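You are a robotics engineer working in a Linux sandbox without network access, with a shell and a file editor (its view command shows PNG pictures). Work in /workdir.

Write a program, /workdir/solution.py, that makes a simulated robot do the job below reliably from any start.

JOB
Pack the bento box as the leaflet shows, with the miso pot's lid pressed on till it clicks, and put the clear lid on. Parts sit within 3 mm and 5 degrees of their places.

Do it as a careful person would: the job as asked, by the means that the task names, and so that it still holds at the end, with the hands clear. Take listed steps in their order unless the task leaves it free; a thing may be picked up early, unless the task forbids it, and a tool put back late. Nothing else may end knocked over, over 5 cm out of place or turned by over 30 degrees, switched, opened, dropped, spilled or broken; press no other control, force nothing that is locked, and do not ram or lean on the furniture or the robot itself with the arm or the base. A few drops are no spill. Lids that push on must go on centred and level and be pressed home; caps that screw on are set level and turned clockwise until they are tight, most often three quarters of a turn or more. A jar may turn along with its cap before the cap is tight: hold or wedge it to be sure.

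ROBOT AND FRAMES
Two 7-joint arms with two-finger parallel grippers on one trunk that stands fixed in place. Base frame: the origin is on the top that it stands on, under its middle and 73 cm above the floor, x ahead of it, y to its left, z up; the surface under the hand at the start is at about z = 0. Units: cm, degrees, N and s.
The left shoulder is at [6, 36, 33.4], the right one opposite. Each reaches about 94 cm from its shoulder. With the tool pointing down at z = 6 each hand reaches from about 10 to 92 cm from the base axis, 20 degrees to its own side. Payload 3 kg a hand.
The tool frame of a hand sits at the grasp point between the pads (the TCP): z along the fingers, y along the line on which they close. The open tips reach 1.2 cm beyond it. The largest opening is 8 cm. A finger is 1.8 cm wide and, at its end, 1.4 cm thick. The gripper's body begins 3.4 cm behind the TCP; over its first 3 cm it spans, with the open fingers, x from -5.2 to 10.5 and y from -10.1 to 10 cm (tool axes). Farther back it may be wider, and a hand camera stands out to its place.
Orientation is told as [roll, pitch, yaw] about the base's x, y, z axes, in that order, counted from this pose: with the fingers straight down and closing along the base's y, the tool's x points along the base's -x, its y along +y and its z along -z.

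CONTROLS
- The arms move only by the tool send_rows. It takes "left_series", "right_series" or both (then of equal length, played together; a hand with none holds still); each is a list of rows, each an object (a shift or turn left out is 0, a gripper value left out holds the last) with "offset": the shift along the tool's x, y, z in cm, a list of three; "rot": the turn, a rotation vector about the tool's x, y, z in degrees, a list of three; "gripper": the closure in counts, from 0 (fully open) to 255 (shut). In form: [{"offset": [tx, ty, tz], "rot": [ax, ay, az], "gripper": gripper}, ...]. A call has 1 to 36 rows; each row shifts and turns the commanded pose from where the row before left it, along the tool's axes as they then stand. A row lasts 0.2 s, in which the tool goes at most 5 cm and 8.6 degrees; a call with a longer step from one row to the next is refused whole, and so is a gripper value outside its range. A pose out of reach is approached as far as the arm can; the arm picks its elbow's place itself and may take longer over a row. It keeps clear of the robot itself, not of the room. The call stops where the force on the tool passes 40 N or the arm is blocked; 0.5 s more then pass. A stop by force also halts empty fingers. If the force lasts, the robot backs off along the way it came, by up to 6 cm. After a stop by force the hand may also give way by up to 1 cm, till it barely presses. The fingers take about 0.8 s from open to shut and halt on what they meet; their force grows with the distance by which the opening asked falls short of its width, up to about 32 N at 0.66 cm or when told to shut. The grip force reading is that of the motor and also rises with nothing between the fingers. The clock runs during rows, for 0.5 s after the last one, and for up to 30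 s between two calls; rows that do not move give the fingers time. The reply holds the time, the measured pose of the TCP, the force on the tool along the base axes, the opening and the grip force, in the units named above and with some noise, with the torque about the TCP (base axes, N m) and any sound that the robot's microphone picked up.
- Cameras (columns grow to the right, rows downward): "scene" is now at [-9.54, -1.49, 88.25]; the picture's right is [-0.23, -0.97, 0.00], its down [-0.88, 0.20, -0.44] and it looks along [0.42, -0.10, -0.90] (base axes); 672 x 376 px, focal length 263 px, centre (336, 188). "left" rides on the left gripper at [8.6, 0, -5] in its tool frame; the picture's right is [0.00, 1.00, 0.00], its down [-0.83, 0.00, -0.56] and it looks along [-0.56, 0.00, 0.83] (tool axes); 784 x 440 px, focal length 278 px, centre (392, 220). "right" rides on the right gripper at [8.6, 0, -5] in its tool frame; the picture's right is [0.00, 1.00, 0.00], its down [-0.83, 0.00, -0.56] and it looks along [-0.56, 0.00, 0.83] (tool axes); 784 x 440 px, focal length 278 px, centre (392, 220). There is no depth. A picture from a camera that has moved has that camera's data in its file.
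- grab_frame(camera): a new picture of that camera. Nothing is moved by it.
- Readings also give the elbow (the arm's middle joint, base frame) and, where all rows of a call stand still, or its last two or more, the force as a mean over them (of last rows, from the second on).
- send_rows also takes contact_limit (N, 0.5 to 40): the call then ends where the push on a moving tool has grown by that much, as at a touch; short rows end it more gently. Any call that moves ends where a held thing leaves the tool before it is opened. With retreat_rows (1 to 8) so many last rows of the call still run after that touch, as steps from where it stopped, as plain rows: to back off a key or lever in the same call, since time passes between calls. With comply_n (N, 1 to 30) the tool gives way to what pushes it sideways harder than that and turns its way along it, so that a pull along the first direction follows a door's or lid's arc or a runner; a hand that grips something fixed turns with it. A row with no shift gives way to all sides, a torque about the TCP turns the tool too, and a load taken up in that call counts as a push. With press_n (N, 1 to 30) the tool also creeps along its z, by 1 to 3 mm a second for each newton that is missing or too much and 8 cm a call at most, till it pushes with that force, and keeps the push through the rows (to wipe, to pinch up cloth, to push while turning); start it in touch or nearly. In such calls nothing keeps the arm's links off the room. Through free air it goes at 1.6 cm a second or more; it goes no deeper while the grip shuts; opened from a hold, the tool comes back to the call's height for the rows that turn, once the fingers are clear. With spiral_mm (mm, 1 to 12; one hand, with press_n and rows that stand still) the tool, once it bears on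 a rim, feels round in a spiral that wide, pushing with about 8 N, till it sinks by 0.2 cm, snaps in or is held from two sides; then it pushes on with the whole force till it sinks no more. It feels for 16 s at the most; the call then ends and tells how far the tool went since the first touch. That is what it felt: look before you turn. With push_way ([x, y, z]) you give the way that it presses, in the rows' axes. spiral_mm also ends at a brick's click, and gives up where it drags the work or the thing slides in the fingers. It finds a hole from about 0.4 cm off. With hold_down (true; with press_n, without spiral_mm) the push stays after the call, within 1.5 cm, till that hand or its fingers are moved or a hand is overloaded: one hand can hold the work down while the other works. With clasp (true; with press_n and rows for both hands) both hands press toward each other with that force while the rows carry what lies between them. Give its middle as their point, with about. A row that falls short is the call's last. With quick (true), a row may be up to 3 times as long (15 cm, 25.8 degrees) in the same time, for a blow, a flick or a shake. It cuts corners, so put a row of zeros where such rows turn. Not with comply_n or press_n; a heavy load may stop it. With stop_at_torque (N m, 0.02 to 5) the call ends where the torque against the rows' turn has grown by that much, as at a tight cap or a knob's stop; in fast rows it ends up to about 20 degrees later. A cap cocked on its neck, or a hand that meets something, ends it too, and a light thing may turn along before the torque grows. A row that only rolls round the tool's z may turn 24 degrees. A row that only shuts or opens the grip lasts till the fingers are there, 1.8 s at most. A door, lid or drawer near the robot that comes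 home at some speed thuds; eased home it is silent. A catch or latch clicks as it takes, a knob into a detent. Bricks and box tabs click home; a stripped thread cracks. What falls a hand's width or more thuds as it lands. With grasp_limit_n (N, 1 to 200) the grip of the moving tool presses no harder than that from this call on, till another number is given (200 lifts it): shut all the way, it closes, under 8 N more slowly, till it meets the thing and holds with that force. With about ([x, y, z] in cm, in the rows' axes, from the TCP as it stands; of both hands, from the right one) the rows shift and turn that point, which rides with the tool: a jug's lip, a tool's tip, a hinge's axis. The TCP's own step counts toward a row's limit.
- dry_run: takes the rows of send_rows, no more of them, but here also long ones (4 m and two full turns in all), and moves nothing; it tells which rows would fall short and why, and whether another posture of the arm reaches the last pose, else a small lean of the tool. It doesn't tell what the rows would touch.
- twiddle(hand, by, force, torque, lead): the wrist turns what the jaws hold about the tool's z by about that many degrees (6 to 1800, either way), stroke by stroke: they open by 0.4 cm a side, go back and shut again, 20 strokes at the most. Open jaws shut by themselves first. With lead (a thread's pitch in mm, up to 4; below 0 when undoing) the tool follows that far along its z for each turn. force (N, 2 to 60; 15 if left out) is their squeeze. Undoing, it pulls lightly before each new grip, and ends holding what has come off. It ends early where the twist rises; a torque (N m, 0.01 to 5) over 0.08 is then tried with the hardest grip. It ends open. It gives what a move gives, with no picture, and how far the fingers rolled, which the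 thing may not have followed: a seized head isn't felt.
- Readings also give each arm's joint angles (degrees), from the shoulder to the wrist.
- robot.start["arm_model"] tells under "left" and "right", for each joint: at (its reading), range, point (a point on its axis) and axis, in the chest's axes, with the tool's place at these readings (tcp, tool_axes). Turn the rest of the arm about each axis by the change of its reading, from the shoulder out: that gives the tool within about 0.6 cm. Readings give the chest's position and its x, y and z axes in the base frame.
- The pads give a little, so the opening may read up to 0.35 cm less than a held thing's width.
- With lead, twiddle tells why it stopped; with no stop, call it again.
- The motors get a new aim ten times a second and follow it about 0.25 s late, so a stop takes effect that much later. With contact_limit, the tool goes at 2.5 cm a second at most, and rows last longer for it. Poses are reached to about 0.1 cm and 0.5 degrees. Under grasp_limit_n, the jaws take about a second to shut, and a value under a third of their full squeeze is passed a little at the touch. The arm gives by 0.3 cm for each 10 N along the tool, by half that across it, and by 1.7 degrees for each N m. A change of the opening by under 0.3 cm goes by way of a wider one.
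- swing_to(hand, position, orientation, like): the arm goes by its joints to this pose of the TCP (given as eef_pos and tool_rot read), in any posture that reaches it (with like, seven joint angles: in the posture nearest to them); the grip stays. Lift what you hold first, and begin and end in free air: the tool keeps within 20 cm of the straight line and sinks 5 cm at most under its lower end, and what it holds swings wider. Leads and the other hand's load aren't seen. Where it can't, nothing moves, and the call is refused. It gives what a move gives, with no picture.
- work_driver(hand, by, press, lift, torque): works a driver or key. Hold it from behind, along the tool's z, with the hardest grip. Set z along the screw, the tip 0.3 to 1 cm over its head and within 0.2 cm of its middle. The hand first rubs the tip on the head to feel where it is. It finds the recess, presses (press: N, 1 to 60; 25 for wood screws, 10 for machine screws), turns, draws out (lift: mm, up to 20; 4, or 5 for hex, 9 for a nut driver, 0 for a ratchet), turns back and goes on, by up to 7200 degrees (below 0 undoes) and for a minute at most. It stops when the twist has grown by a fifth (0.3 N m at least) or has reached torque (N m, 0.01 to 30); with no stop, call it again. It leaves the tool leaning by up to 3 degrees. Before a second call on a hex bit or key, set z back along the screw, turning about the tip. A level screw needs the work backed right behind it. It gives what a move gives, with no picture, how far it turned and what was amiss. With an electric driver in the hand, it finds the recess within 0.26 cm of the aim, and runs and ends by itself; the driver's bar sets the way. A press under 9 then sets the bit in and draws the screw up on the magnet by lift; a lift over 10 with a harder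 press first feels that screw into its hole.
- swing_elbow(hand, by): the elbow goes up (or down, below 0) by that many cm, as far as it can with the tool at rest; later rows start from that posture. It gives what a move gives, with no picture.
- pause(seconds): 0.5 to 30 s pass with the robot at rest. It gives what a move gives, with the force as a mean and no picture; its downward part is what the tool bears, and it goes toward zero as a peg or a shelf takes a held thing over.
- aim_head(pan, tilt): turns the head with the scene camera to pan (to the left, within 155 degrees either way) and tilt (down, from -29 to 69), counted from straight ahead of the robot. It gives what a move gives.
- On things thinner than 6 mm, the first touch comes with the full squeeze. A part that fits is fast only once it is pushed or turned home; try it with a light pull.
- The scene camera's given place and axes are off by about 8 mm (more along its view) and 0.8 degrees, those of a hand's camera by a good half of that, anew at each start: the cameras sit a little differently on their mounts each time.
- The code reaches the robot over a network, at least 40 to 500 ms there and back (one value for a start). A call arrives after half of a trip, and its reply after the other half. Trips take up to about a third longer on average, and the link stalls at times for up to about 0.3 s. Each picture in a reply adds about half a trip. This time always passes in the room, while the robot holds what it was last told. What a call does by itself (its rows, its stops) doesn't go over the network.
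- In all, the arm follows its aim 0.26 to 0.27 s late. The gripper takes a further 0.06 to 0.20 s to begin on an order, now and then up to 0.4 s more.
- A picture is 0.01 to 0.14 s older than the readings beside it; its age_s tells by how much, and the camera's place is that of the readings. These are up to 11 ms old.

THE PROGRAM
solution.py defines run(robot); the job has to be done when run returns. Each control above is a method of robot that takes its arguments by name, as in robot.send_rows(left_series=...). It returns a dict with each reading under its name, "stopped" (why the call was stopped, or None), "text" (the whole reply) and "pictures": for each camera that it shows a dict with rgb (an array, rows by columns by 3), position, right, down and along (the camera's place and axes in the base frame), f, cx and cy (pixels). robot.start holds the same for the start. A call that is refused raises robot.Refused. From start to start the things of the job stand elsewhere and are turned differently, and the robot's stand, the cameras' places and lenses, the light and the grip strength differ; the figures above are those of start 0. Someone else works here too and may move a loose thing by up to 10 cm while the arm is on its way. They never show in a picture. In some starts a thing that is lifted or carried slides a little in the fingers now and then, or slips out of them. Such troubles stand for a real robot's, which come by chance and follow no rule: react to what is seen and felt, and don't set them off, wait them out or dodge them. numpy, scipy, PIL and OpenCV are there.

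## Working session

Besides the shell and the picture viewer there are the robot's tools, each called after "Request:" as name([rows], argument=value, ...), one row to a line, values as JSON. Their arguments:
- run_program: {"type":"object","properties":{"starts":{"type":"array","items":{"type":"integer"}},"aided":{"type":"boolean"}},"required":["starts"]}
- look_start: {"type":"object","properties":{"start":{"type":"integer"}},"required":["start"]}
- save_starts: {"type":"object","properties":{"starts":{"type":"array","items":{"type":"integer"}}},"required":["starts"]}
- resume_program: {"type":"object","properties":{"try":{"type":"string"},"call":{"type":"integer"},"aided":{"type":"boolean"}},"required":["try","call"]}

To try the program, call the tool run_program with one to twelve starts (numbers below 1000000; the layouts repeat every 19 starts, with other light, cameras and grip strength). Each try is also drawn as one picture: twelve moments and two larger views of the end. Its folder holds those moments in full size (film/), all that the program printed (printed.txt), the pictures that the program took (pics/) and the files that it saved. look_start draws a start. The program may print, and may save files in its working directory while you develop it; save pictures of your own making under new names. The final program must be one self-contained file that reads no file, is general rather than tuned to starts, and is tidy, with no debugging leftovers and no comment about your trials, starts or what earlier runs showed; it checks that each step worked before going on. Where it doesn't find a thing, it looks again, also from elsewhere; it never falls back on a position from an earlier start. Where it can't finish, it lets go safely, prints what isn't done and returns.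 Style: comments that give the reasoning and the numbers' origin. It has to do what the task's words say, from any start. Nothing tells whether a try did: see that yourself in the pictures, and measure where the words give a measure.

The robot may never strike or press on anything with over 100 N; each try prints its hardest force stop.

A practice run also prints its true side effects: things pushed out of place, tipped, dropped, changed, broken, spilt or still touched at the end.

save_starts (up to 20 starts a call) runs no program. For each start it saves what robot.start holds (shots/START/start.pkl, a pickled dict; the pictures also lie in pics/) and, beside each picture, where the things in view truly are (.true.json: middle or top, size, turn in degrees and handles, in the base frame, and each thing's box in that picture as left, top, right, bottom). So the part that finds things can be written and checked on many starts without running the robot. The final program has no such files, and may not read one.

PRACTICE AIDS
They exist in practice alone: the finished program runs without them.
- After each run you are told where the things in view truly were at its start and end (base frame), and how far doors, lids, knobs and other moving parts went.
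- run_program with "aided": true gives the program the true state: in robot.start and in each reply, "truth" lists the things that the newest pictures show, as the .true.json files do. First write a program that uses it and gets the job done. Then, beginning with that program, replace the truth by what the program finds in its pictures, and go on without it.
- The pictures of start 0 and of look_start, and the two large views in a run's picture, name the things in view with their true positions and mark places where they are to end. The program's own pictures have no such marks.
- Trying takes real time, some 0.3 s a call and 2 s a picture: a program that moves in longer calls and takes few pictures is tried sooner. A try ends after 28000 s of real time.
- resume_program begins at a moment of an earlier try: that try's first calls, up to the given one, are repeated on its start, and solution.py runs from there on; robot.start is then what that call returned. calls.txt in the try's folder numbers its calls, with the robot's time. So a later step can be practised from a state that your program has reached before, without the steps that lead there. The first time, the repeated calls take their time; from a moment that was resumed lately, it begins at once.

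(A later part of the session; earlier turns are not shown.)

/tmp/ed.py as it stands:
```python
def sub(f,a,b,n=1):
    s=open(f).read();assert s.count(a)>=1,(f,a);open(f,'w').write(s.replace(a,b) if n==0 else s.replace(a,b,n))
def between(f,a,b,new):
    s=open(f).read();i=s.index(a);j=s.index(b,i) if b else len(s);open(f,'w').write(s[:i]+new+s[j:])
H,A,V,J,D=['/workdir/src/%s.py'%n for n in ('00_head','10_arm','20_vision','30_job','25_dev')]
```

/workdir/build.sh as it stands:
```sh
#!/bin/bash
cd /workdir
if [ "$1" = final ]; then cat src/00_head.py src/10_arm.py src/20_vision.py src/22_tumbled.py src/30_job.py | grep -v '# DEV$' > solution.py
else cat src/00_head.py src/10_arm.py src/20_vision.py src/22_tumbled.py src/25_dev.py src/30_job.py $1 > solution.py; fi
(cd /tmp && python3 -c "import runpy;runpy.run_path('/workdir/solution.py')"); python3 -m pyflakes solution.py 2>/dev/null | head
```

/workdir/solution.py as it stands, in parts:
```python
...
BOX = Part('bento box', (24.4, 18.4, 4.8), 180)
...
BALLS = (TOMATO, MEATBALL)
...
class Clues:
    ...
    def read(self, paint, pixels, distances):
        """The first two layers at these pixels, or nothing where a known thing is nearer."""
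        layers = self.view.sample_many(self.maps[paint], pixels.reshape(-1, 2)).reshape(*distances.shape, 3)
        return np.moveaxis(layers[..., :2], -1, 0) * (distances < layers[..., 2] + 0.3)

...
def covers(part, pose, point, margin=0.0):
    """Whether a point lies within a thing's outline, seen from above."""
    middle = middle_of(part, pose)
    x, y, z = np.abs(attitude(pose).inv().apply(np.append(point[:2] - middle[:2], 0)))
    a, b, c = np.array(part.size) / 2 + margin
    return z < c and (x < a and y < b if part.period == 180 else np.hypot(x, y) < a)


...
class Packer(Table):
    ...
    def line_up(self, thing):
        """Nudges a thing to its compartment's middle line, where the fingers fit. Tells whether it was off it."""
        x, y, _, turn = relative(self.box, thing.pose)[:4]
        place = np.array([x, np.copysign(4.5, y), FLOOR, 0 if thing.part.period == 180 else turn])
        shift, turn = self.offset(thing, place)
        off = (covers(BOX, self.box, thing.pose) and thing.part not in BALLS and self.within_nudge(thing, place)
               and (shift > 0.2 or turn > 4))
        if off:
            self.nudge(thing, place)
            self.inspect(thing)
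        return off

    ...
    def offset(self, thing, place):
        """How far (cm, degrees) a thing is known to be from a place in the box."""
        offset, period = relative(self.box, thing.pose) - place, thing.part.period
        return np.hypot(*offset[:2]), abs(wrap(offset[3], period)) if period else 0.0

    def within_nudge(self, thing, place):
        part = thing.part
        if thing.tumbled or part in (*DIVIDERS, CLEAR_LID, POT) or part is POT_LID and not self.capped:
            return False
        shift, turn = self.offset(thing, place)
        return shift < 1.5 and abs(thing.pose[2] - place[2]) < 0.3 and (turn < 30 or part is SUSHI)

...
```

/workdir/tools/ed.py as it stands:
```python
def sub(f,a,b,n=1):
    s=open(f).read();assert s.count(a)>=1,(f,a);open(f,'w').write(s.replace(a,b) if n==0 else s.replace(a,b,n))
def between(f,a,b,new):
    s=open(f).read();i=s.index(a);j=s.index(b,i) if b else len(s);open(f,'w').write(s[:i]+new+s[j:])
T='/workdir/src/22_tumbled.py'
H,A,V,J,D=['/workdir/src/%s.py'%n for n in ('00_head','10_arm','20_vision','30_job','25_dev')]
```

```bash
cd /workdir; cat src/22_tumbled.py src/25_dev.py; cat tools/sum.sh; cat /tmp/exp_rec.py
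```

```text
# ------------------------------------------------------------------ seeing what has tumbled

def loft(rings, *paints):
    """A surface through rings of points, with the colour of each strip between two of them."""
    return np.array(rings, np.float32), paints * ((len(rings) - 1) // len(paints))


def lathed(profile, *paints):
    return loft([ring(width, width, z)[::3] for width, z in profile], *paints)


def frame_ring(a, b, z, counts):
    """Points spread along a rectangle, so many on each side and on each end."""
    corners = np.array([[a, b, 0], [-a, b, 0], [-a, -b, 0], [a, -b, 0], [a, b, 0]]) / 2 + [0, 0, z]
    return np.vstack([np.linspace(p, q, count, endpoint=False)
                      for p, q, count in zip(corners, corners[1:], counts * 2)])


def bar(length, width, low, high, paint):
    """An upright plate, as sections along its length."""
    stops = np.linspace(-length / 2, length / 2, int(length / 1.7) + 1)
    sections = [(0, 0, stops[0]), *((width, high - low, x) for x in stops), (0, 0, stops[-1])]
    return loft([frame_ring(*section, (1, 4))[:, [2, 0, 1]] + [0, 0, (low + high) / 2] for section in sections], paint)


def globe(width, height, paint):
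    angles = np.radians(np.arange(-90, 91, 30))
    return lathed(zip(width * np.cos(angles), height / 2 * (1 + np.sin(angles))), paint)


def can(bottom, top, height):
    return [(0, 0), (0.6 * bottom, 0), (bottom, 0), ((bottom + top) / 2, height / 2),
            (top, height), (0.6 * top, height), (0, height)]


# Each thing's whole surface, by which it is known however it lies.
SOLIDS = {
    BOX: [loft([frame_ring(24.4 - inset, 18.4 - inset, z, (16, 12)) for inset, z in (
        (0.5, 0), (0.3, 1.6), (0.1, 3.2), (0, RIM), (0.8, RIM), (0.8, 3.3), (0.8, 1.9), (0.8, FLOOR))], 'dark')],
    SHEET: [loft([[[x, LEAN * z, z] for x in np.linspace(-21, 21, 9)] for z in np.linspace(0, 26.2, 9)], 'print')],
    LONG_DIVIDER: [bar(23.4, 0.4, 0, 3.8, 'lacquer')],
    SHORT_DIVIDER: [bar(17.4, 0.4, 0, 3.8, 'lacquer')],
    RICE: [loft([ring(width, width, y, width / 4)[1::3][::-1, [0, 2, 1]] + [0, 0, 1.5] for width, y in (
        (0, -2.45), (2.0, -2.4), (2.85, -2.0), (2.85, -1), (2.9, 0), (2.85, 1), (2.85, 2.0), (2.0, 2.4), (0, 2.45))],
        *['white'] * 3, 'black', 'black', *['white'] * 3)],
    OMELETTE: [loft([ring(3.15 * k, 4.75 * k, z, 1.17 * k)[1::3] for k, z in can(1, 1, 2.36)], 'egg')],
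    GREEN_CUP: [lathed(can(3.9, 4.7, 2.05), 'green')],
    ORANGE_CUP: [lathed(can(3.9, 4.7, 2.05), 'orange')],
    MEATBALL: [globe(3.0, 2.9, 'meat')],
    TOMATO: [globe(2.8, 2.65, 'scarlet')],
    SUSHI: [lathed(can(2.95, 2.95, 2.56), 'filling', 'white', 'black', 'black', 'white', 'filling')],
    POT: [lathed([(0, 0), (2.7, 0), (2.75, 1.0), (2.75, 1.9), (2.35, 2.58), (2.0, 2.58), (0, 2.58)],
                 *['china'] * 5, 'brown')],
    POT_LID: [lathed(can(3.06, 3.06, 1.05), 'cobalt')],
    CLEAR_LID: [loft([frame_ring(25.4 - inset, 19.4 - inset, z, (8, 6))
                      for inset, z in ((0, 0), (0, 1.3), (0.8, 1.3), (0.8, 0), (0, 0))], 'dark'),
                bar(6.0, 1.2, 1.3, 3.3, 'dark')],
}
# These look the same upside down but for the marks on one face: whether that is the upper one.
MARKED = {OMELETTE: True, SUSHI: True, POT_LID: False}
# The match above which a thing is taken to be there, if not 0.55: midway between true and false ones.
FAINT = {MEATBALL: 0.3, CLEAR_LID: 0.3, LONG_DIVIDER: 0.35, SHORT_DIVIDER: 0.35}
RANDOM = np.random.default_rng(0)


def contrast(a, b):
    """How plainly colours differ, from 0 to 1; a sixth in brightness is plain."""
    return np.minimum(np.linalg.norm(a - b, axis=-1) / (np.abs(a + b) + 0.1).sum(-1) / 0.05, 1)


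class Clues:
    """What a picture has to tell about a part, once the known things are accounted for.

    Each of its maps has three layers: how much a pixel is of the part's colour, how much
    it counts (not at all where a known thing of that colour is), and the known things' distance.
    """

    def __init__(self, view, part, known):
        self.view, faces = view, []
        for thing in known:
            for rings, paints in SOLIDS[thing.part]:
                here = placed(thing.pose, rings)
                there = np.roll(here, -1, 1)
                quads = np.stack([here[:-1], there[:-1], there[1:], here[1:]], 2)
                distances = np.linalg.norm(quads - view.position, axis=3).max(2)
                faces += [(distances[k, n], paints[k], quads[k, n])
                          for k, n in np.argwhere(((quads - view.position) @ view.axes[2]).min(2) > 1)]
        names = sorted({paint for _, paint, _ in faces})
        distance, painted = np.full_like(view.clear, 999), np.full_like(view.clear, -1)
        for far, paint, quad in sorted(faces, key=lambda face: -face[0]):
            corners = np.round(view.project(quad)).astype(np.int32)
            cv2.fillConvexPoly(distance, corners, far)
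            cv2.fillConvexPoly(painted, corners, names.index(paint))
        explained = sum(view.paint(paint) * cv2.dilate(np.uint8(painted == k), np.ones((5, 5)))
                        for k, paint in enumerate(names)).clip(0, 1)
        shares = {paint: view.paint(paint) for _, paints in SOLIDS[part] for paint in paints}
        shares['any'] = np.max(list(shares.values()), axis=0)
        self.maps = {paint: np.dstack([share * (1 - explained) * view.clear, (1 - share * explained) * view.clear,
                                       distance]).astype(np.float32) for paint, share in shares.items()}
        # Nor does an edge tell anything where a known thing has one.
        self.maps['any'][cv2.morphologyEx(painted, cv2.MORPH_GRADIENT, np.ones((5, 5))) > 0, :2] = 0
        steps = cv2.morphologyEx(view.rgb, cv2.MORPH_GRADIENT, np.ones((5, 5)))
        self.maps['edge'] = self.maps['any'].copy()
        self.maps['edge'][..., 0] *= contrast(view.rgb, view.rgb - steps)

    def read(self, paint, pixels, distances):
        """The first two layers at these pixels, or nothing where a known thing is nearer."""
        layers = self.view.sample_many(self.maps[paint], pixels.reshape(-1, 2)).reshape(*distances.shape, 3)
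        return np.moveaxis(layers[..., :2], -1, 0) * (distances < layers[..., 2] + 0.3)

    def tally(self, points, paints, slack):
        """Counts (agreeing, visible, all) for each of many placings of a loft (placing, ring, point).

        They are given first for the faces' colours, then for a step in colour within `slack` cm of the outline.
        """
        view, counts = self.view, np.zeros((2, 3, len(points)))
        distances = np.linalg.norm(points - view.position, axis=3)
        here = view.project(points).astype(np.float32)
        there = np.roll(here, -1, 2)
        up, across = there[:, 1:] - here[:, :-1], here[:, 1:] - there[:, :-1]
        areas = np.maximum(across[..., 0] * up[..., 1] - across[..., 1] * up[..., 0], 0)
        middles = (here[:, 1:] + here[:, :-1] + there[:, 1:] + there[:, :-1]) / 4
        for k, paint in enumerate(paints):
            agreeing, visible = self.read(paint, middles[:, k], (distances[:, k] + distances[:, k + 1]) / 2)
            counts[0] += (np.array([agreeing, visible, np.ones_like(visible)]) * areas[:, k]).sum(2)
        # The outline runs between the faces that are turned to the camera and the others.
        shown = (areas > 0).astype(np.int8)
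        for start, end, side in ((here[:, 1:-1], there[:, 1:-1], shown[:, 1:] - shown[:, :-1]),
                                 (here[:, 1:], here[:, :-1], shown - np.roll(shown, 1, 2))):
            on = np.nonzero(side)
            middle, step, distance = (start[on] + end[on]) / 2, end[on] - start[on], distances[:, 1:][on]
            length = np.hypot(*step.T) + 1e-6
            inward = step[:, ::-1] * [1, -1] * (side[on] * np.maximum(slack * view.focal / distance, 1) / length)[:, None]
            inner, outer = (view.sample_many(view.rgb, middle + k * inward) for k in (1, -1))
            (own, visible), (beyond, _) = (self.read('any', middle + k * inward, distance) for k in (1, -1))
            agreeing = own * contrast(inner, outer) * (1 - 0.4 * beyond)
            counts[1] += [np.bincount(on[0], weights * length, len(points)) for weights in (agreeing, visible, 1)]
        return counts


def surface(part, pose):
    return placed(pose, SOLIDS[part][0][0].reshape(-1, 3))


def about_middle(part, middle, turn):
    """The pose of a thing with its middle there and this attitude."""
    return np.append(middle - turn.apply([0, 0, part.size[2] / 2]), turn.as_euler('ZYX', degrees=True))


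def rolled(part, pose, angle, axis='x'):
    return about_middle(part, middle_of(part, pose), attitude(pose) * Rotation.from_euler(axis, angle, degrees=True))


def guesses(clues, part, near, radius):
    """Attitudes and middles of a part, strewn over the pixels of its colours."""
    large, (length, _, height) = part.large, part.size
    spots = near[:2] + RANDOM.uniform(-1, 1, (400000, 2)) * (radius + length / 2)
    spots = np.c_[spots, RANDOM.uniform(0.2, 6.0 + 2 * large, len(spots))]
    seen = np.mean([clue.read('edge' if large else 'any', clue.view.project(spots), np.zeros(len(spots)))[0]
                    for clue in clues], axis=0) ** 4 + 1e-9
    spots = RANDOM.choice(spots, 24000 if large else 4000, p=seen / seen.sum())
    if not large:
        return Rotation.random(len(spots), RANDOM), spots
    # A long thing lies nearly level (a divider on any of its sides), and the spot is anywhere on its edges.
    angles = np.c_[RANDOM.uniform(-180, 180, len(spots)), RANDOM.normal(0, 8, (len(spots), 2))]
    angles[:, 2] += 90 * (part in DIVIDERS) * RANDOM.integers(0, 2, len(spots))
    turns, points = Rotation.from_euler('ZYX', angles, degrees=True), surface(part, np.zeros(4))
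    edges = points[(points[:, 2] < 0.1) | (points[:, 2] > points[:, 2].max() - 0.1)]
    middles = spots - turns.apply(RANDOM.choice(edges, len(spots)) - [0, 0, height / 2])
    within = (np.hypot(*(middles[:, :2] - near[:2]).T) < radius) & (middles[:, 2] > 0)
    return turns[within], middles[within]


def match(clues, part, turns, middles, slack):
    """How well each of many guesses agrees with the pictures: 1 at best.

    The outline counts the more, the nearer the guesses have come; for a divider, which is
    as red as the box's floor, it alone counts. In doubt, a thing lies low.
    """
    scores, turns = [], turns.as_matrix().transpose(0, 2, 1)
    for rings, paints in SOLIDS[part]:
        points = (rings.reshape(-1, 3) - [0, 0, part.size[2] / 2]) @ turns + middles[:, None]
        counts = sum(clue.tally(points.reshape(-1, *rings.shape), paints, slack) for clue in clues)
        colour, edges = counts[:, 0] / np.maximum(counts[:, 1], 0.6 * counts[:, 2] + 1e-6)
        sunk = np.maximum(-0.15 - points[..., 2].min(1), 0)
        scores.append(edges + (0.2 + slack) * (colour - edges) * (part not in DIVIDERS) - 0.3 * sunk)
    return np.mean(scores, axis=0) - 0.03 * (middles[:, 2] - 2)


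def climb(clues, part, turns, middles, free=1):
    """(match, pose) of the best guess, after all have climbed by ever smaller random steps.

    `free` scales the steps along and about the thing's own axes. The worse guesses are given up on the way.
    """
    size = np.array(part.size)
    scores = np.concatenate([match(clues, part, turns[k:k + 1000], middles[k:k + 1000], 0.4)
                             for k in range(0, len(middles), 1000)])
    # A turn moves the thing's far ends by as much as a shift does.
    scale = np.r_[1, 1, 1, 2 / np.hypot(size[[1, 2, 0]], size[[2, 0, 1]])] * free
    for step, keep in zip(np.geomspace(0.7, 0.04, 36), np.geomspace(200, 6, 36).astype(int)):
        parents = np.argsort(-scores)[:keep]
        keep, brood = len(parents), 700 // keep + 2
        moves = RANDOM.normal(0, step * scale, (keep, brood, 6)) * (RANDOM.random((keep, brood, 6)) < 0.5)
        moves[:, 0] = 0
        moves, parents = moves.reshape(-1, 6), np.repeat(parents, brood)
        middles = middles[parents] + turns[parents].apply(moves[:, :3])
        turns = turns[parents] * Rotation.from_rotvec(moves[:, 3:])
        scores = match(clues, part, turns, middles, np.clip(step, 0.1, 0.4))
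        fittest = scores.reshape(keep, brood).argmax(1) + brood * np.arange(keep)
        turns, middles, scores = turns[fittest], middles[fittest], scores[fittest]
    best = int(scores.argmax())
    return scores[best], about_middle(part, middles[best], turns[best])


def refine(clues, part, pose, free):
    return climb(clues, part, Rotation.concatenate([attitude(pose)] * 3), np.tile(middle_of(part, pose), (3, 1)), free)


def best_pose(clues, part, near, radius):
    """(match, pose) of the likeliest way in which a part lies within `radius` of a place.

    Of the poses that have the same outline, it is the most upright, unless a divider's slot tells.
    """
    score, pose = climb(clues, part, *guesses(clues, part, near, radius))
    if part in DIVIDERS:
        slotted = by_slot(clues, part, pose)
        if slotted is not None:
            score, pose = refine(clues, part, slotted, [0, 1, 1, 1, 1, 1])
            slotted = by_slot(clues, part, pose)
        if slotted is not None:
            return score, slotted
        score *= 0.65
    if part in BALLS:
        return score, about_middle(part, middle_of(part, pose), attitude([0, 0, 0, -90]))
    angles = (0, 90, 180, 270) if part is RICE else (0, 180) if part in (*MARKED, *DIVIDERS) else (0,)
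    return score, min((rolled(part, pose, angle, 'y') for angle in angles), key=tilt)


def by_slot(clues, part, pose):
    """A divider's pose set right by the slot in its middle. None if that does not show.

    The long divider has it in its upper half, the short one in its lower half.
    """
    shifts, plainness, facing = np.arange(-0.7, 0.7, 0.05 / part.size[0]) * part.size[0], 0, []
    for clue in clues:
        ray = attitude(pose).inv().apply(clue.view.position - pose[:3])
        grid = np.meshgrid([0.5, 0.8, 1.1, 1.4, 2.4, 2.7, 3.0, 3.3], shifts, indexing='ij')
        points = placed(pose, np.stack([grid[1], 0 * grid[0], grid[0]], -1))
        pixels = clue.view.project(points)
        visible = clue.read('lacquer', pixels, np.linalg.norm(points - clue.view.position, axis=2))[1]
        colours = clue.view.sample(clue.view.rgb, pixels).reshape(2, 4, -1, 3).mean(1)
        steps = (np.linalg.norm(colours - np.roll(colours, k, 1), axis=2) for k in (11, -11))
        notch = np.minimum(*steps) / (colours.sum(2).mean() + 0.1) * visible.reshape(2, 4, -1).mean(1)
        facing.append(abs(ray[1]) / np.linalg.norm(ray))
        # Glare crosses both halves.
        plainness += (notch - notch[::-1]) * facing[-1]
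    plainness = gaussian_filter1d(plainness, 3) / max(sum(facing), 0.8)
    note('   slot plainness', plainness.max(), np.array(facing))  # DEV
    # A slot comes to 0.07 or more, chance to 0.02.
    if plainness.max() < 0.04:
        return None
    upper, k = np.unravel_index(plainness.argmax(), plainness.shape)
    pose = np.append(placed(pose, [shifts[k], 0, 0]), pose[3:])
    return rolled(part, pose, 180 * (upper != (part is LONG_DIVIDER)))


def markings(view, part, pose):
    """By how much dark lines (grains of rice, an omelette's spiral, a lid's hollow) dim a tenth of the upper face."""
    x, y = np.mgrid[-1.4:1.41:0.04, -1.4:1.41:0.04]
    face = placed(pose, np.stack([x, y, 0 * x + part.size[2]], -1))
    light = np.log(view.sample(view.rgb, view.project(face)).sum(2) + 0.01)
    lines = cv2.morphologyEx(light, cv2.MORPH_BLACKHAT, cv2.getStructuringElement(cv2.MORPH_ELLIPSE, (7, 7)))
    return np.percentile(lines[disc(0.8 * (part is not OMELETTE), 1.2)(x, y)], 90)

import pickle,sys,traceback
np.set_printoptions(suppress=True,precision=2,linewidth=250)
TRACE=open('trace.txt','w',buffering=1)
NOTES=open('notes.txt','w',buffering=1)
def note(*a): print(*[('%.2f'%x if isinstance(x,float) else x) for x in a if x is not None],file=NOTES)
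class Dev:
    def __init__(s): s.log=[];s.T=None;s.tag=None;s.calls=0;s.clock=0
    def wrap(s,robot):
        class R:
            Refused=robot.Refused;start=robot.start
            def __getattr__(_,n):
                def call(**k):
                    s.calls+=1;r=getattr(robot,n)(**k);s.clock=r.get('clock',s.clock)
                    try:
                        fr=[x.name for x in traceback.extract_stack()[-8:-1] if x.name not in('_send','move','<listcomp>','<genexpr>')][-3:];me=sys._getframe(1).f_locals.get('self');me=me if isinstance(me,Arm) else me.arm;sd=me.side
                        if n=='dry_run': print(s.calls,n,sd,'/'.join(fr),r['text'][:600].replace('\n',' | '),file=TRACE)
                        elif n!='grab_frame':
                            at=np.r_[r[sd+'_eef_pos'],r[sd+'_tool_rot'][::-1]];e=at-me.aim;e[3]=wrap(e[3])
                            print(s.calls,'t%.0f'%s.clock,n[:5],sd[0],'/'.join(fr),'n%d'%len(k.get(sd+'_series',[])),'at',at.round(1),'e',e,'o%.2f'%r[sd+'_opening'],'F',np.round(r[sd+'_wrist_force'],1),'J',np.round(r[sd+'_joint angles']).astype(int),s.extra(r,300),file=TRACE)
                    except Exception as x: print(s.calls,n,'trace failed',repr(x),file=TRACE)
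                    if n=='grab_frame':
                        s.T=r.get('truth');f=sys._getframe(1);P=f.f_locals['self'];a=P.arm
                        names=[x.name for x in traceback.extract_stack()[-6:-1] if x.name not in('look','look_from','look_down_on','<listcomp>','mark')]
                        s.log.append(dict(tag=s.tag or names[-1],side=a.side,truth=s.T or [],at=a.at,opening=a.opening,holding=a.holding,mount=P.mounts.get(a.side),box=P.box,call=s.calls,colour=P.colours.get(a.side),things=[(t.part.name,t.pose.copy()) for t in P.things]));s.tag=None
                        pickle.dump(s.log,open('log.pkl','wb'));note('   [pic %d call %d t %.0f %s]'%(len(s.log)-1,s.calls,s.clock,s.log[-1]['tag']))
                    elif 'heard' in r.get('text','') or (r.get('stopped') and 'as much as was asked' not in r.get('text','')): note('   <%d>'%s.calls,s.extra(r))
                    return r
                return call
        return R()
    def extra(s,a,n=110):
        t=a['text'] if isinstance(a,dict) else a.text
        return ' | '.join(l[:n].replace('; the commanded pose is now the measured one','') for l in t.split('\n') if not l.startswith(('left','right','chest','head','clock','truth','stops so far')))
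    def true(s,part,near):
        c=[t for t in s.T or [] if t['name']==part.name]
        if not c: return None,None
        t=min(c,key=lambda t:apart(t['centre'],near));return np.array([*t['centre'][:2],t['foot_top_z'][0],t['yaw']],float),t
    def error(s,part,pose):
        p,t=s.true(part,pose)
        if p is None: return None
        e=pose-p;e[3]=wrap(e[3],part.period) if part.period else 0
        return 'err %s'%e+(' tilt %d'%t['tilt'] if t['tilt']>1 else '')
    def slide(s,arm,part,held):
        p,t=s.true(part,arm.at)
        if p is None: return None
        e=relative(arm.at[:4],p)-held;e[3]=wrap(e[3],part.period) if part.period else 0
        return 'slide %s tilt %d'%(e,t['tilt'])
    def result(s,part,pose,place,box):
        p,t=s.true(part,pose);b,_=s.true(BOX,pose)
        if p is None or b is None: return None
        b[3]=-90+wrap(b[3]+90,180);b[3]=np.clip(box[3],b[3]-.5,b[3]+.5);e=relative(b,p)-place;e[3]=wrap(e[3],part.period) if part.period else 0
        return '%s tilt %d top %.1f'%(e,t['tilt'],t['foot_top_z'][1])
    def lying(s,part,near):
        c=[t for t in s.T or [] if t['name']==part.name]
        if not c: return None
        t=min(c,key=lambda t:apart(t['centre'],near));return 'true %s yaw %d tilt %d'%(t['centre'],t['yaw'],t['tilt'])
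    def mark(s,P,tag): s.tag=tag;P.look()
DEV=Dev()


#!/bin/bash
# one-screen summary of a batch: events and worst true errors at the review
for d in /workdir/runs/$1_start*; do echo "== $(basename $d) $(cat $d/printed.txt 2>/dev/null | head -3) $(grep -c leant $d/trace.txt | grep -v '^0$' | sed 's/^/LEANT /')"
python3 - $d <<'P'
import sys,re,numpy as np,itertools
N=open(sys.argv[1]+'/notes.txt').read().split('\n');part='';ev=[];rev=False;res=[]
for n in N:
    if n.startswith('BRING'): part=n[6:].split(' [')[0];side=re.search(r'(left|right)',n)[1][0];ev.append((part,side,[]))
    if n.startswith('REVIEW'): rev=True;res=[];ev.append(('REV','',[]))
    for k in ('HAND OVER','DRAG','LOST','MISSED','BLOCKED','PUT BACK','NO NUDGE','NUDGE','PINCH','FIND','lid touch','aside 0.','aside -','   no ','passed its limit','RIGHTING','Traceback'):
        if k in n and ev: ev[-1][2].append(k.strip());break
    m=re.match(r'RESULT (.+?) (\[.*)?true \[(.*?)\] tilt (\d+)',n)
    if m and rev: v=[float(x) for x in m[3].split()];res.append((m[1].split()[0],round(float(np.hypot(*v[:2])),2),abs(v[3]),int(m[4])))
def short(e): return ','.join(k+('x%d'%n if (n:=len(list(g)))>1 else '') for k,g in itertools.groupby(e))
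L=['%s(%s) %s'%(p.split()[0],s,short(e)) for p,s,e in ev if e and set(e)-{'lid touch','NUDGE','RIGHTING','no'} or e.count('lid touch')>1]
print('  ','; '.join(k+(' X%d'%n if (n:=len(list(g)))>1 else '') for k,g in itertools.groupby(L))[:900])
if res: print('   worst',[r[:2] for r in sorted(res,key=lambda r:-r[1])[:3]],'turn',max(r[2] for r in res),'tilts',[(r[0],r[3]) for r in res if r[3]>2])
P
done


ODDS = dict(small=0.25, divider=0.3, lid=0.3)
LEANING = 0.5
class Dropper(Packer):
    def carry(self, part, held, place, put):
        arm, rng = self.arm, self.rng
        odds = ODDS['divider' if part in DIVIDERS else 'lid' if part is CLEAR_LID else 'small']
        key = (part, tuple(np.round(place[:2] / 2)))
        first = key not in self.done
        self.done.add(key)
        if not first or rng.random() > odds: return super().carry(part, held, place, put)
        height = RIM + (4.0 if part is CLEAR_LID else 1.3) - held[2]
        self.lift(height)
        tool = tool_to_put(compose(self.box, place), held, put)
        rows = arm._rows(arm.route(arm.aim, raised(tool, height), height), 1.5, 6.5)
        k = int(len(rows) * rng.uniform(0.05, 1)) + 1
        poses = [p.copy() for _, p in rows[:k + 3]]
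        if not part.large and rng.random() < LEANING:
            lean = np.array([0, 0, 0, 0, rng.uniform(-30, 45), rng.uniform(-18, 18)])
            for i, p in enumerate(poses):
                p += lean * min(1, (i + 1) / k)
                p[2] += 1.5 * min(1, (i + 1) / k)
                p[:] = arm.eased(p)
        if k > 1: arm.move(*poses[:k - 1], step=1.6)
        arm.holding = False
        note('   INJECT', part.name, arm.at)
        arm.move(*(poses[k - 1:] or [arm.aim]), step=1.6, opening=min(arm.opening + 1.0, 8))
        return None


def run(robot):
    seed = int(abs(sum(robot.start['right_wrist_force']) * 1000 + robot.start['left_eef_pos'][0] * 100 + robot.start['right_eef_pos'][1]*100))
    robot = DEV.wrap(robot)
    packer = Dropper(robot); packer.rng = np.random.default_rng(seed); packer.done = set()
    try:
        packer.pack()
    except (Trouble, robot.Refused) as trouble:
        print('Stopped:', trouble)
    except Exception:
        print(traceback.format_exc()[-900:])
    packer.withdraw()
```

```bash
cd /workdir; cp -r src /tmp/src_before_046; cat > /tmp/e1.py <<'EOF'
exec(open('/workdir/tools/ed.py').read())
sub(J,"""        shift, turn = self.offset(thing, place)
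        off = (covers(BOX, self.box, thing.pose) and thing.part not in BALLS and self.within_nudge(thing, place)
               and (shift > 0.2 or turn > 4))
""","""        off = (covers(BOX, self.box, thing.pose) and thing.part not in BALLS and self.within_nudge(thing, place)
               and max(np.divide(self.offset(thing, place), (0.2, 4))) > 1)
""",1)
EOF
python3 /tmp/e1.py; ./build.sh final; grep -n "DEV\|note(\|traceback\|arm.force\|\.text\b" solution.py; wc -l solution.py; awk 'length>120' solution.py | wc -l; awk 'length>125' solution.py
```

```text
2540 solution.py
6
        self.origin = Grip(taker, np.r_[self.origin.tool[:2], behind, taker.yaw_for(self.origin.tool, self.origin.tool[3]), 0, 0], 0, 0)
```

Request:
run_program(starts=[112,113,114,115,116,117,118,119,120,121])

```text
start 112: the program ran to its end; ended at 1051 s after 613 calls; force stops 0; side effects: none; picture: runs/046_start112/film.png
truly, at the start (base frame, cm): bento box middle [30.6, -14.1, 2.4], turned -92.0 degrees; long divider middle [52.1, -47.0, 2.9], turned -120.0 degrees; short divider middle [49.0, -45.3, 2.9], turned -120.0 degrees; rice roll middle [32.5, 20.5, 2.3], turned -103.0 degrees; rice roll middle [31.0, 14.2, 2.3], turned -103.0 degrees; rice roll middle [29.6, 7.8, 2.3], turned -103.0 degrees; omelette slice middle [23.0, 16.0, 2.0], turned -103.0 degrees; omelette slice middle [21.6, 9.7, 2.0], turned -103.0 degrees; sushi roll middle [15.9, 17.6, 2.1], turned -103.0 degrees; sushi roll middle [14.5, 11.3, 2.1], turned -103.0 degrees; cherry tomato middle [17.4, 24.1, 2.1], turned -103.0 degrees; meatball middle [24.5, 22.5, 2.2], turned -103.0 degrees; green side cup middle [45.2, -2.8, 1.0], turned -93.0 degrees; orange side cup middle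 [45.3, -10.7, 1.0], turned -103.0 degrees; miso pot middle [43.7, -19.7, 1.3], turned -66.0 degrees; bento lid middle [30.2, -44.9, 1.7], turned -90.0 degrees
truly, at the end (base frame, cm): bento box middle [30.3, -14.8, 2.4], turned -91.0 degrees; long divider middle [30.3, -14.7, 2.4], turned -91.0 degrees; short divider middle [30.3, -14.8, 2.4], turned 179.0 degrees; rice roll middle [34.9, -12.5, 2.0], turned -91.0 degrees; rice roll middle [35.0, -8.8, 2.0], turned -91.0 degrees; rice roll middle [35.0, -5.3, 2.0], turned -91.0 degrees; omelette slice middle [26.0, -10.9, 1.7], turned -91.0 degrees; omelette slice middle [26.1, -6.3, 1.7], turned -91.0 degrees; sushi roll middle [25.8, -20.8, 1.8], turned -92.0 degrees; sushi roll middle [25.9, -17.2, 1.8], turned -92.0 degrees; cherry tomato middle [34.7, -18.1, 2.2], turned -163.0 degrees; meatball middle [34.6, -23.6, 2.3], turned -105.0 degrees; green side cup middle [34.7, -18.1, 1.5], turned -35.0 degrees; orange side cup middle [34.6, -23.6, 1.5], turned -59.0 degrees; miso pot middle [25.7, -24.4, 1.8], turned -7.0 degrees; bento lid middle [30.4, -14.8, 5.5], turned -91.0 degrees

start 113: the program ran to its end; ended at 777 s after 515 calls; force stops 0; side effects: none; picture: runs/046_start113/film.png
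truly, at the start (base frame, cm): bento box middle [28.2, -4.7, 2.4], turned -86.0 degrees; long divider middle [48.8, -37.4, 2.9], turned -96.0 degrees; short divider middle [45.2, -37.0, 2.9], turned -96.0 degrees; rice roll middle [33.3, 28.0, 2.3], turned -98.0 degrees; rice roll middle [32.4, 21.6, 2.3], turned -98.0 degrees; rice roll middle [31.4, 15.2, 2.3], turned -98.0 degrees; omelette slice middle [24.2, 22.8, 2.0], turned -98.0 degrees; omelette slice middle [23.3, 16.3, 2.0], turned -98.0 degrees; sushi roll middle [17.0, 23.8, 2.1], turned -98.0 degrees; sushi roll middle [16.1, 17.4, 2.1], turned -98.0 degrees; cherry tomato middle [18.0, 30.5, 2.1], turned -98.0 degrees; meatball middle [25.2, 29.4, 2.2], turned -98.0 degrees; green side cup middle [44.6, 9.5, 1.0], turned -69.0 degrees; orange side cup middle [47.4, -3.3, 1.0], turned -85.0 degrees; miso pot middle [49.1, -10.6, 1.3], turned -73.0 degrees; bento lid middle [29.7, -34.0, 1.7], turned -85.0 degrees
truly, at the end (base frame, cm): bento box middle [27.8, -5.2, 2.4], turned -86.0 degrees; long divider middle [27.8, -5.1, 2.4], turned -86.0 degrees; short divider middle [27.8, -5.1, 2.4], turned -176.0 degrees; rice roll middle [32.3, -2.5, 2.0], turned -86.0 degrees; rice roll middle [32.0, 1.1, 2.0], turned -86.0 degrees; rice roll middle [31.5, 4.7, 2.0], turned -86.0 degrees; omelette slice middle [23.2, -1.7, 1.7], turned -86.0 degrees; omelette slice middle [22.9, 2.8, 1.7], turned -85.0 degrees; sushi roll middle [23.9, -11.5, 1.8], turned -86.0 degrees; sushi roll middle [23.5, -7.9, 1.8], turned -86.0 degrees; cherry tomato middle [32.6, -8.3, 2.2], turned -96.0 degrees; meatball middle [32.9, -13.6, 2.3], turned -124.0 degrees; green side cup middle [32.5, -8.2, 1.5], turned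 -65.0 degrees; orange side cup middle [32.9, -13.5, 1.5], turned -21.0 degrees; miso pot middle [23.9, -15.0, 1.8], turned -144.0 degrees; bento lid middle [27.9, -5.2, 5.5], turned -86.0 degrees

start 114: the program ran to its end; ended at 753 s after 533 calls; force stops 0; side effects: none; picture: runs/046_start114/film.png
truly, at the start (base frame, cm): bento box middle [30.8, -8.9, 2.4], turned -89.0 degrees; long divider middle [47.5, -44.8, 2.9], turned -118.0 degrees; short divider middle [44.4, -43.1, 2.9], turned -118.0 degrees; rice roll middle [29.2, 25.2, 2.3], turned -84.0 degrees; rice roll middle [29.9, 18.7, 2.3], turned -84.0 degrees; rice roll middle [30.7, 12.2, 2.3], turned -84.0 degrees; omelette slice middle [21.8, 17.8, 2.0], turned -84.0 degrees; omelette slice middle [22.5, 11.3, 2.0], turned -84.0 degrees; sushi roll middle [14.5, 17.0, 2.1], turned -84.0 degrees; sushi roll middle [15.3, 10.5, 2.1], turned -84.0 degrees; cherry tomato middle [13.8, 23.6, 2.1], turned -84.0 degrees; meatball middle [21.0, 24.4, 2.2], turned -84.0 degrees; green side cup middle [41.4, 9.4, 1.0], turned -74.0 degrees; orange side cup middle [44.4, -5.3, 1.0], turned -86.0 degrees; miso pot middle [41.4, -25.3, 1.3], turned -78.0 degrees; bento lid middle [23.9, -36.9, 1.7], turned -93.0 degrees
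truly, at the end (base frame, cm): bento box middle [31.2, -9.4, 2.4], turned -89.0 degrees; long divider middle [31.3, -9.3, 2.4], turned -89.0 degrees; short divider middle [31.3, -9.3, 2.4], turned -179.0 degrees; rice roll middle [35.7, -6.8, 2.0], turned -88.0 degrees; rice roll middle [35.6, -3.1, 2.0], turned -88.0 degrees; rice roll middle [35.6, 0.2, 2.0], turned -89.0 degrees; omelette slice middle [26.7, -5.7, 1.7], turned -88.0 degrees; omelette slice middle [26.6, -1.0, 1.7], turned -89.0 degrees; sushi roll middle [26.8, -15.4, 1.8], turned -88.0 degrees; sushi roll middle [26.8, -11.8, 1.8], turned -89.0 degrees; cherry tomato middle [35.7, -12.4, 2.2], turned -82.0 degrees; meatball middle [35.9, -18.0, 2.3], turned -98.0 degrees; green side cup middle [35.8, -12.5, 1.5], turned -73.0 degrees; orange side cup middle [35.8, -18.1, 1.5], turned -145.0 degrees; miso pot middle [27.0, -19.0, 1.8], turned -77.0 degrees; bento lid middle [31.2, -9.5, 5.5], turned -89.0 degrees

start 115: the program ran to its end; ended at 920 s after 601 calls; force stops 0; side effects: none; picture: runs/046_start115/film.png
truly, at the start (base frame, cm): bento box middle [28.5, -3.8, 2.4], turned -86.0 degrees; long divider middle [48.8, -35.5, 2.9], turned -87.0 degrees; short divider middle [45.2, -35.7, 2.9], turned -87.0 degrees; rice roll middle [33.4, 29.7, 2.3], turned -88.0 degrees; rice roll middle [33.7, 23.2, 2.3], turned -88.0 degrees; rice roll middle [33.9, 16.7, 2.3], turned -88.0 degrees; omelette slice middle [25.5, 22.9, 2.0], turned -88.0 degrees; omelette slice middle [25.7, 16.4, 2.0], turned -88.0 degrees; sushi roll middle [18.2, 22.6, 2.1], turned -88.0 degrees; sushi roll middle [18.4, 16.1, 2.1], turned -88.0 degrees; cherry tomato middle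 [17.9, 29.3, 2.1], turned -88.0 degrees; meatball middle [25.2, 29.6, 2.2], turned -88.0 degrees; green side cup middle [46.0, 10.1, 1.0], turned -107.0 degrees; orange side cup middle [47.3, 0.0, 1.0], turned -81.0 degrees; miso pot middle [46.9, -9.5, 1.3], turned -103.0 degrees; bento lid middle [27.6, -35.9, 1.7], turned -97.0 degrees
truly, at the end (base frame, cm): bento box middle [28.3, -4.2, 2.4], turned -86.0 degrees; long divider middle [28.3, -4.2, 2.4], turned -86.0 degrees; short divider middle [28.3, -4.2, 2.4], turned -176.0 degrees; rice roll middle [32.6, -1.6, 2.0], turned -85.0 degrees; rice roll middle [32.4, 1.9, 2.0], turned -86.0 degrees; rice roll middle [32.1, 5.7, 2.0], turned -86.0 degrees; omelette slice middle [23.6, -0.8, 1.7], turned -86.0 degrees; omelette slice middle [23.3, 3.7, 1.7], turned -86.0 degrees; sushi roll middle [24.3, -10.5, 1.8], turned -86.0 degrees; sushi roll middle [24.0, -6.9, 1.8], turned -87.0 degrees; cherry tomato middle [33.0, -7.1, 2.2], turned -83.0 degrees; meatball middle [33.4, -12.7, 2.2], turned -46.0 degrees; green side cup middle [33.0, -7.1, 1.5], turned -145.0 degrees; orange side cup middle [33.3, -12.6, 1.5], turned -4.0 degrees; miso pot middle [24.4, -14.1, 1.8], turned -159.0 degrees; bento lid middle [28.2, -4.2, 5.5], turned -86.0 degrees

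start 116: the program ran to its end; ended at 1099 s after 674 calls; force stops 0; side effects: none; picture: runs/046_start116/film.png
truly, at the start (base frame, cm): bento box middle [31.4, -4.9, 2.4], turned -87.0 degrees; long divider middle [46.1, -37.3, 2.9], turned -102.0 degrees; short divider middle [42.6, -36.6, 2.9], turned -102.0 degrees; rice roll middle [31.3, 28.4, 2.3], turned -88.0 degrees; rice roll middle [31.5, 21.9, 2.3], turned -88.0 degrees; rice roll middle [31.7, 15.4, 2.3], turned -88.0 degrees; omelette slice middle [23.3, 21.7, 2.0], turned -88.0 degrees; omelette slice middle [23.5, 15.2, 2.0], turned -88.0 degrees; sushi roll middle [16.0, 21.4, 2.1], turned -88.0 degrees; sushi roll middle [16.2, 14.9, 2.1], turned -88.0 degrees; cherry tomato middle [15.8, 28.1, 2.1], turned -88.0 degrees; meatball middle [23.1, 28.4, 2.2], turned -88.0 degrees; green side cup middle [48.5, 7.6, 1.0], turned -66.0 degrees; orange side cup middle [49.9, -2.5, 1.0], turned -88.0 degrees; miso pot middle [45.9, -8.7, 1.3], turned -104.0 degrees; bento lid middle [27.7, -34.2, 1.7], turned -90.0 degrees
truly, at the end (base frame, cm): bento box middle [30.8, -5.3, 2.4], turned -87.0 degrees; long divider middle [30.8, -5.3, 2.4], turned -87.0 degrees; short divider middle [30.8, -5.3, 2.4], turned -177.0 degrees; rice roll middle [35.2, -2.7, 2.0], turned -87.0 degrees; rice roll middle [35.0, 0.9, 2.0], turned -86.0 degrees; rice roll middle [34.8, 4.5, 2.0], turned -88.0 degrees; omelette slice middle [26.3, -2.0, 1.7], turned -87.0 degrees; omelette slice middle [25.9, 2.8, 1.7], turned -87.0 degrees; sushi roll middle [26.6, -11.5, 1.8], turned -87.0 degrees; sushi roll middle [26.4, -8.0, 1.8], turned -90.0 degrees; cherry tomato middle [35.6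, -8.4, 2.2], turned -83.0 degrees; meatball middle [35.7, -13.6, 2.3], turned -115.0 degrees; green side cup middle [35.4, -8.5, 1.5], turned -3.0 degrees; orange side cup middle [35.7, -13.7, 1.5], turned -10.0 degrees; miso pot middle [26.9, -15.2, 1.8], turned -143.0 degrees; bento lid middle [30.9, -5.4, 5.5], turned -87.0 degrees

start 117: the program ran to its end; ended at 931 s after 623 calls; force stops 1, the hardest at 40 N; side effects: none; picture: runs/046_start117/film.png
truly, at the start (base frame, cm): bento box middle [30.7, -3.3, 2.4], turned -86.0 degrees; long divider middle [47.6, -39.0, 2.9], turned -93.0 degrees; short divider middle [44.0, -38.9, 2.9], turned -93.0 degrees; rice roll middle [40.5, 29.1, 2.3], turned -103.0 degrees; rice roll middle [39.0, 22.7, 2.3], turned -103.0 degrees; rice roll middle [37.6, 16.4, 2.3], turned -103.0 degrees; omelette slice middle [31.0, 24.6, 2.0], turned -103.0 degrees; omelette slice middle [29.6, 18.3, 2.0], turned -103.0 degrees; sushi roll middle [23.9, 26.2, 2.1], turned -103.0 degrees; sushi roll middle [22.5, 19.9, 2.1], turned -103.0 degrees; cherry tomato middle [25.5, 32.8, 2.1], turned -103.0 degrees; meatball middle [32.6, 31.1, 2.2], turned -103.0 degrees; green side cup middle [45.7, 7.0, 1.0], turned -93.0 degrees; orange side cup middle [45.1, -0.6, 1.0], turned -87.0 degrees; miso pot middle [47.7, -8.2, 1.3], turned -91.0 degrees; bento lid middle [26.8, -31.9, 1.7], turned -90.0 degrees
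truly, at the end (base frame, cm): bento box middle [30.5, -4.4, 2.4], turned -85.0 degrees; long divider middle [30.5, -4.3, 2.4], turned -85.0 degrees; short divider middle [30.5, -4.3, 2.4], turned -176.0 degrees; rice roll middle [34.7, -1.6, 2.0], turned -86.0 degrees; rice roll middle [34.4, 2.0, 2.0], turned -85.0 degrees; rice roll middle [34.2, 5.6, 2.0], turned -85.0 degrees; omelette slice middle [25.8, -1.0, 1.7], turned -86.0 degrees; omelette slice middle [25.4, 3.6, 1.7], turned -86.0 degrees; sushi roll middle [26.6, -10.6, 1.8], turned -83.0 degrees; sushi roll middle [26.2, -7.0, 1.8], turned -86.0 degrees; cherry tomato middle [35.2, -7.3, 2.2], turned -144.0 degrees; meatball middle [35.7, -12.7, 2.3], turned -99.0 degrees; green side cup middle [35.2, -7.3, 1.5], turned -29.0 degrees; orange side cup middle [35.6, -12.7, 1.5], turned -22.0 degrees; bento lid middle [30.5, -4.4, 5.5], turned -86.0 degrees; pot lid middle [26.9, -14.3, 3.1], turned -153.0 degrees

start 118: the program ran to its end; ended at 909 s after 558 calls; force stops 0; side effects: none; picture: runs/046_start118/film.png
truly, at the start (base frame, cm): bento box middle [31.0, -4.3, 2.4], turned -93.0 degrees; long divider middle [50.0, -36.4, 2.9], turned -85.0 degrees; short divider middle [46.4, -36.7, 2.9], turned -85.0 degrees; rice roll middle [40.7, 28.6, 2.3], turned -115.0 degrees; rice roll middle [37.9, 22.7, 2.3], turned -115.0 degrees; rice roll middle [35.2, 16.8, 2.3], turned -115.0 degrees; omelette slice middle [30.5, 26.1, 2.0], turned -115.0 degrees; omelette slice middle [27.8, 20.3, 2.0], turned -115.0 degrees; sushi roll middle [23.9, 29.2, 2.1], turned -115.0 degrees; sushi roll middle [21.1, 23.3, 2.1], turned -115.0 degrees; cherry tomato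 middle [26.7, 35.3, 2.1], turned -115.0 degrees; meatball middle [33.3, 32.2, 2.2], turned -115.0 degrees; green side cup middle [47.4, 5.9, 1.0], turned -79.0 degrees; orange side cup middle [48.4, -1.1, 1.0], turned -88.0 degrees; miso pot middle [44.6, -7.3, 1.3], turned -86.0 degrees; bento lid middle [29.3, -34.6, 1.7], turned -85.0 degrees
truly, at the end (base frame, cm): bento box middle [30.6, -4.6, 2.4], turned -93.0 degrees; long divider middle [30.6, -4.6, 2.4], turned -93.0 degrees; short divider middle [30.6, -4.6, 2.4], turned -3.0 degrees; rice roll middle [35.3, -2.4, 2.0], turned -94.0 degrees; rice roll middle [35.4, 1.2, 2.0], turned -92.0 degrees; rice roll middle [35.7, 4.9, 2.0], turned -94.0 degrees; omelette slice middle [26.4, -0.6, 1.7], turned -93.0 degrees; omelette slice middle [26.6, 3.9, 1.7], turned -93.0 degrees; sushi roll middle [25.8, -10.3, 1.8], turned -93.0 degrees; sushi roll middle [26.0, -6.6, 1.8], turned -94.0 degrees; cherry tomato middle [35.0, -8.2, 2.2], turned -73.0 degrees; meatball middle [34.6, -13.5, 2.3], turned -117.0 degrees; green side cup middle [35.0, -8.0, 1.5], turned -37.0 degrees; orange side cup middle [34.6, -13.6, 1.5], turned -32.0 degrees; miso pot middle [25.5, -13.9, 1.8], turned -44.0 degrees; bento lid middle [30.6, -4.6, 5.5], turned -93.0 degrees

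start 119: the program ran to its end; ended at 1398 s after 767 calls; force stops 0; side effects: none; picture: runs/046_start119/film.png
truly, at the start (base frame, cm): bento box middle [26.1, -3.8, 2.4], turned -98.0 degrees; long divider middle [51.3, -34.8, 2.9], turned -81.0 degrees; short divider middle [47.8, -35.3, 2.9], turned -81.0 degrees; rice roll middle [33.3, 32.9, 2.3], turned -83.0 degrees; rice roll middle [34.1, 26.5, 2.3], turned -83.0 degrees; rice roll middle [34.9, 20.0, 2.3], turned -83.0 degrees; omelette slice middle [26.0, 25.5, 2.0], turned -83.0 degrees; omelette slice middle [26.8, 19.0, 2.0], turned -83.0 degrees; sushi roll middle [18.7, 24.6, 2.1], turned -83.0 degrees; sushi roll middle [19.5, 18.2, 2.1], turned -83.0 degrees; cherry tomato middle [17.9, 31.3, 2.1], turned -83.0 degrees; meatball middle [25.2, 32.1, 2.2], turned -83.0 degrees; green side cup middle [43.9, 8.4, 1.0], turned -115.0 degrees; orange side cup middle [41.9, -1.2, 1.0], turned -98.0 degrees; miso pot middle [43.3, -7.1, 1.3], turned -82.0 degrees; bento lid middle [26.5, -35.0, 1.7], turned -78.0 degrees
truly, at the end (base frame, cm): bento box middle [26.4, -3.8, 2.4], turned -97.0 degrees; long divider middle [26.5, -3.8, 2.4], turned -97.0 degrees; short divider middle [26.4, -3.7, 2.4], turned -8.0 degrees; rice roll middle [31.2, -1.9, 2.0], turned -97.0 degrees; rice roll middle [31.7, 1.6, 2.0], turned -98.0 degrees; rice roll middle [32.2, 5.1, 2.0], turned -97.0 degrees; omelette slice middle [22.5, 0.5, 1.7], turned -98.0 degrees; omelette slice middle [23.1, 5.1, 1.7], turned -98.0 degrees; sushi roll middle [21.2, -9.0, 1.8], turned -98.0 degrees; sushi roll middle [21.7, -5.5, 1.8], turned -98.0 degrees; cherry tomato middle [30.3,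 -7.6, 2.2], turned -89.0 degrees; meatball middle [29.5, -12.9, 2.3], turned -136.0 degrees; green side cup middle [30.4, -7.5, 1.5], turned -62.0 degrees; orange side cup middle [29.6, -13.0, 1.5], turned -94.0 degrees; miso pot middle [49.3, 25.7, 1.3], turned -39.0 degrees; bento lid middle [26.5, -35.0, 1.7], turned -78.0 degrees
Stopped: the miso pot could not be packed.
Not done: miso pot, pot lid, bento lid.

start 120: the program ran to its end; ended at 897 s after 625 calls; force stops 0; side effects: none; picture: runs/046_start120/film.png
truly, at the start (base frame, cm): bento box middle [30.4, -2.0, 2.4], turned -86.0 degrees; long divider middle [54.0, -33.3, 2.9], turned -121.0 degrees; short divider middle [50.9, -31.5, 2.9], turned -121.0 degrees; rice roll middle [38.4, 34.1, 2.3], turned -76.0 degrees; rice roll middle [40.0, 27.8, 2.3], turned -76.0 degrees; rice roll middle [41.6, 21.5, 2.3], turned -76.0 degrees; omelette slice middle [32.1, 25.8, 2.0], turned -76.0 degrees; omelette slice middle [33.7, 19.5, 2.0], turned -76.0 degrees; sushi roll middle [25.0, 24.0, 2.1], turned -76.0 degrees; sushi roll middle [26.6, 17.7, 2.1], turned -76.0 degrees; cherry tomato middle [23.3, 30.5, 2.1], turned -76.0 degrees; meatball middle [30.4, 32.3, 2.2], turned -76.0 degrees; green side cup middle [45.3, 8.2, 1.0], turned -96.0 degrees; orange side cup middle [46.7, -2.8, 1.0], turned -92.0 degrees; miso pot middle [46.9, -8.8, 1.3], turned -77.0 degrees; bento lid middle [27.1, -31.8, 1.7], turned -111.0 degrees
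truly, at the end (base frame, cm): bento box middle [30.2, -2.2, 2.4], turned -86.0 degrees; long divider middle [30.1, -2.2, 2.4], turned -86.0 degrees; short divider middle [30.2, -2.2, 2.4], turned -176.0 degrees; rice roll middle [34.6, 0.3, 2.0], turned -86.0 degrees; rice roll middle [34.3, 4.0, 2.0], turned -86.0 degrees; rice roll middle [33.9, 7.6, 2.0], turned -86.0 degrees; omelette slice middle [25.5, 1.2, 1.7], turned -86.0 degrees; omelette slice middle [25.2, 5.8, 1.7], turned -87.0 degrees; sushi roll middle [26.0, -8.5, 1.8], turned -87.0 degrees; sushi roll middle [25.8, -4.8, 1.8], turned -84.0 degrees; cherry tomato middle [34.8, -5.2, 2.2], turned -117.0 degrees; meatball middle [35.3, -10.6, 2.3], turned -71.0 degrees; green side cup middle [34.8, -5.2, 1.5], turned -32.0 degrees; orange side cup middle [35.3, -10.6, 1.5], turned 17.0 degrees; miso pot middle [26.3, -12.2, 1.8], turned 17.0 degrees; bento lid middle [30.3, -2.3, 5.5], turned -86.0 degrees

start 121: the program ran to its end; ended at 668 s after 452 calls; force stops 0; side effects: none; picture: runs/046_start121/film.png
truly, at the start (base frame, cm): bento box middle [29.1, -3.8, 2.4], turned -94.0 degrees; long divider middle [42.9, -36.2, 2.9], turned -60.0 degrees; short divider middle [39.8, -38.0, 2.9], turned -60.0 degrees; rice roll middle [43.1, 32.8, 2.3], turned -76.0 degrees; rice roll middle [44.6, 26.5, 2.3], turned -76.0 degrees; rice roll middle [46.2, 20.2, 2.3], turned -76.0 degrees; omelette slice middle [36.7, 24.6, 2.0], turned -76.0 degrees; omelette slice middle [38.2, 18.3, 2.0], turned -76.0 degrees; sushi roll middle [29.6, 22.9, 2.1], turned -76.0 degrees; sushi roll middle [31.1, 16.6, 2.1], turned -76.0 degrees; cherry tomato middle [28.0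, 29.4, 2.1], turned -76.0 degrees; meatball middle [35.1, 31.1, 2.2], turned -76.0 degrees; green side cup middle [44.1, 6.0, 1.0], turned -101.0 degrees; orange side cup middle [50.1, -7.4, 1.0], turned -90.0 degrees; miso pot middle [42.4, -7.2, 1.3], turned -103.0 degrees; bento lid middle [23.1, -33.0, 1.7], turned -90.0 degrees
truly, at the end (base frame, cm): bento box middle [29.0, -4.2, 2.4], turned -94.0 degrees; long divider middle [28.9, -4.2, 2.4], turned -94.0 degrees; short divider middle [28.9, -4.2, 2.4], turned -4.0 degrees; rice roll middle [33.7, -2.2, 2.0], turned -95.0 degrees; rice roll middle [33.9, 1.4, 2.0], turned -95.0 degrees; rice roll middle [34.2, 5.0, 2.0], turned -94.0 degrees; omelette slice middle [24.8, -0.1, 1.7], turned -94.0 degrees; omelette slice middle [25.2, 4.6, 1.7], turned -95.0 degrees; sushi roll middle [24.1, -9.8, 1.8], turned -95.0 degrees; sushi roll middle [24.3, -6.2, 1.8], turned -96.0 degrees; cherry tomato middle [33.1, -7.7, 2.2], turned -80.0 degrees; meatball middle [32.7, -13.1, 2.3], turned -81.0 degrees; green side cup middle [33.1, -7.8, 1.5], turned -65.0 degrees; orange side cup middle [32.7, -13.2, 1.5], turned -20.0 degrees; miso pot middle [23.8, -13.5, 1.8], turned -152.0 degrees; bento lid middle [28.9, -4.2, 5.5], turned -94.0 degrees
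```

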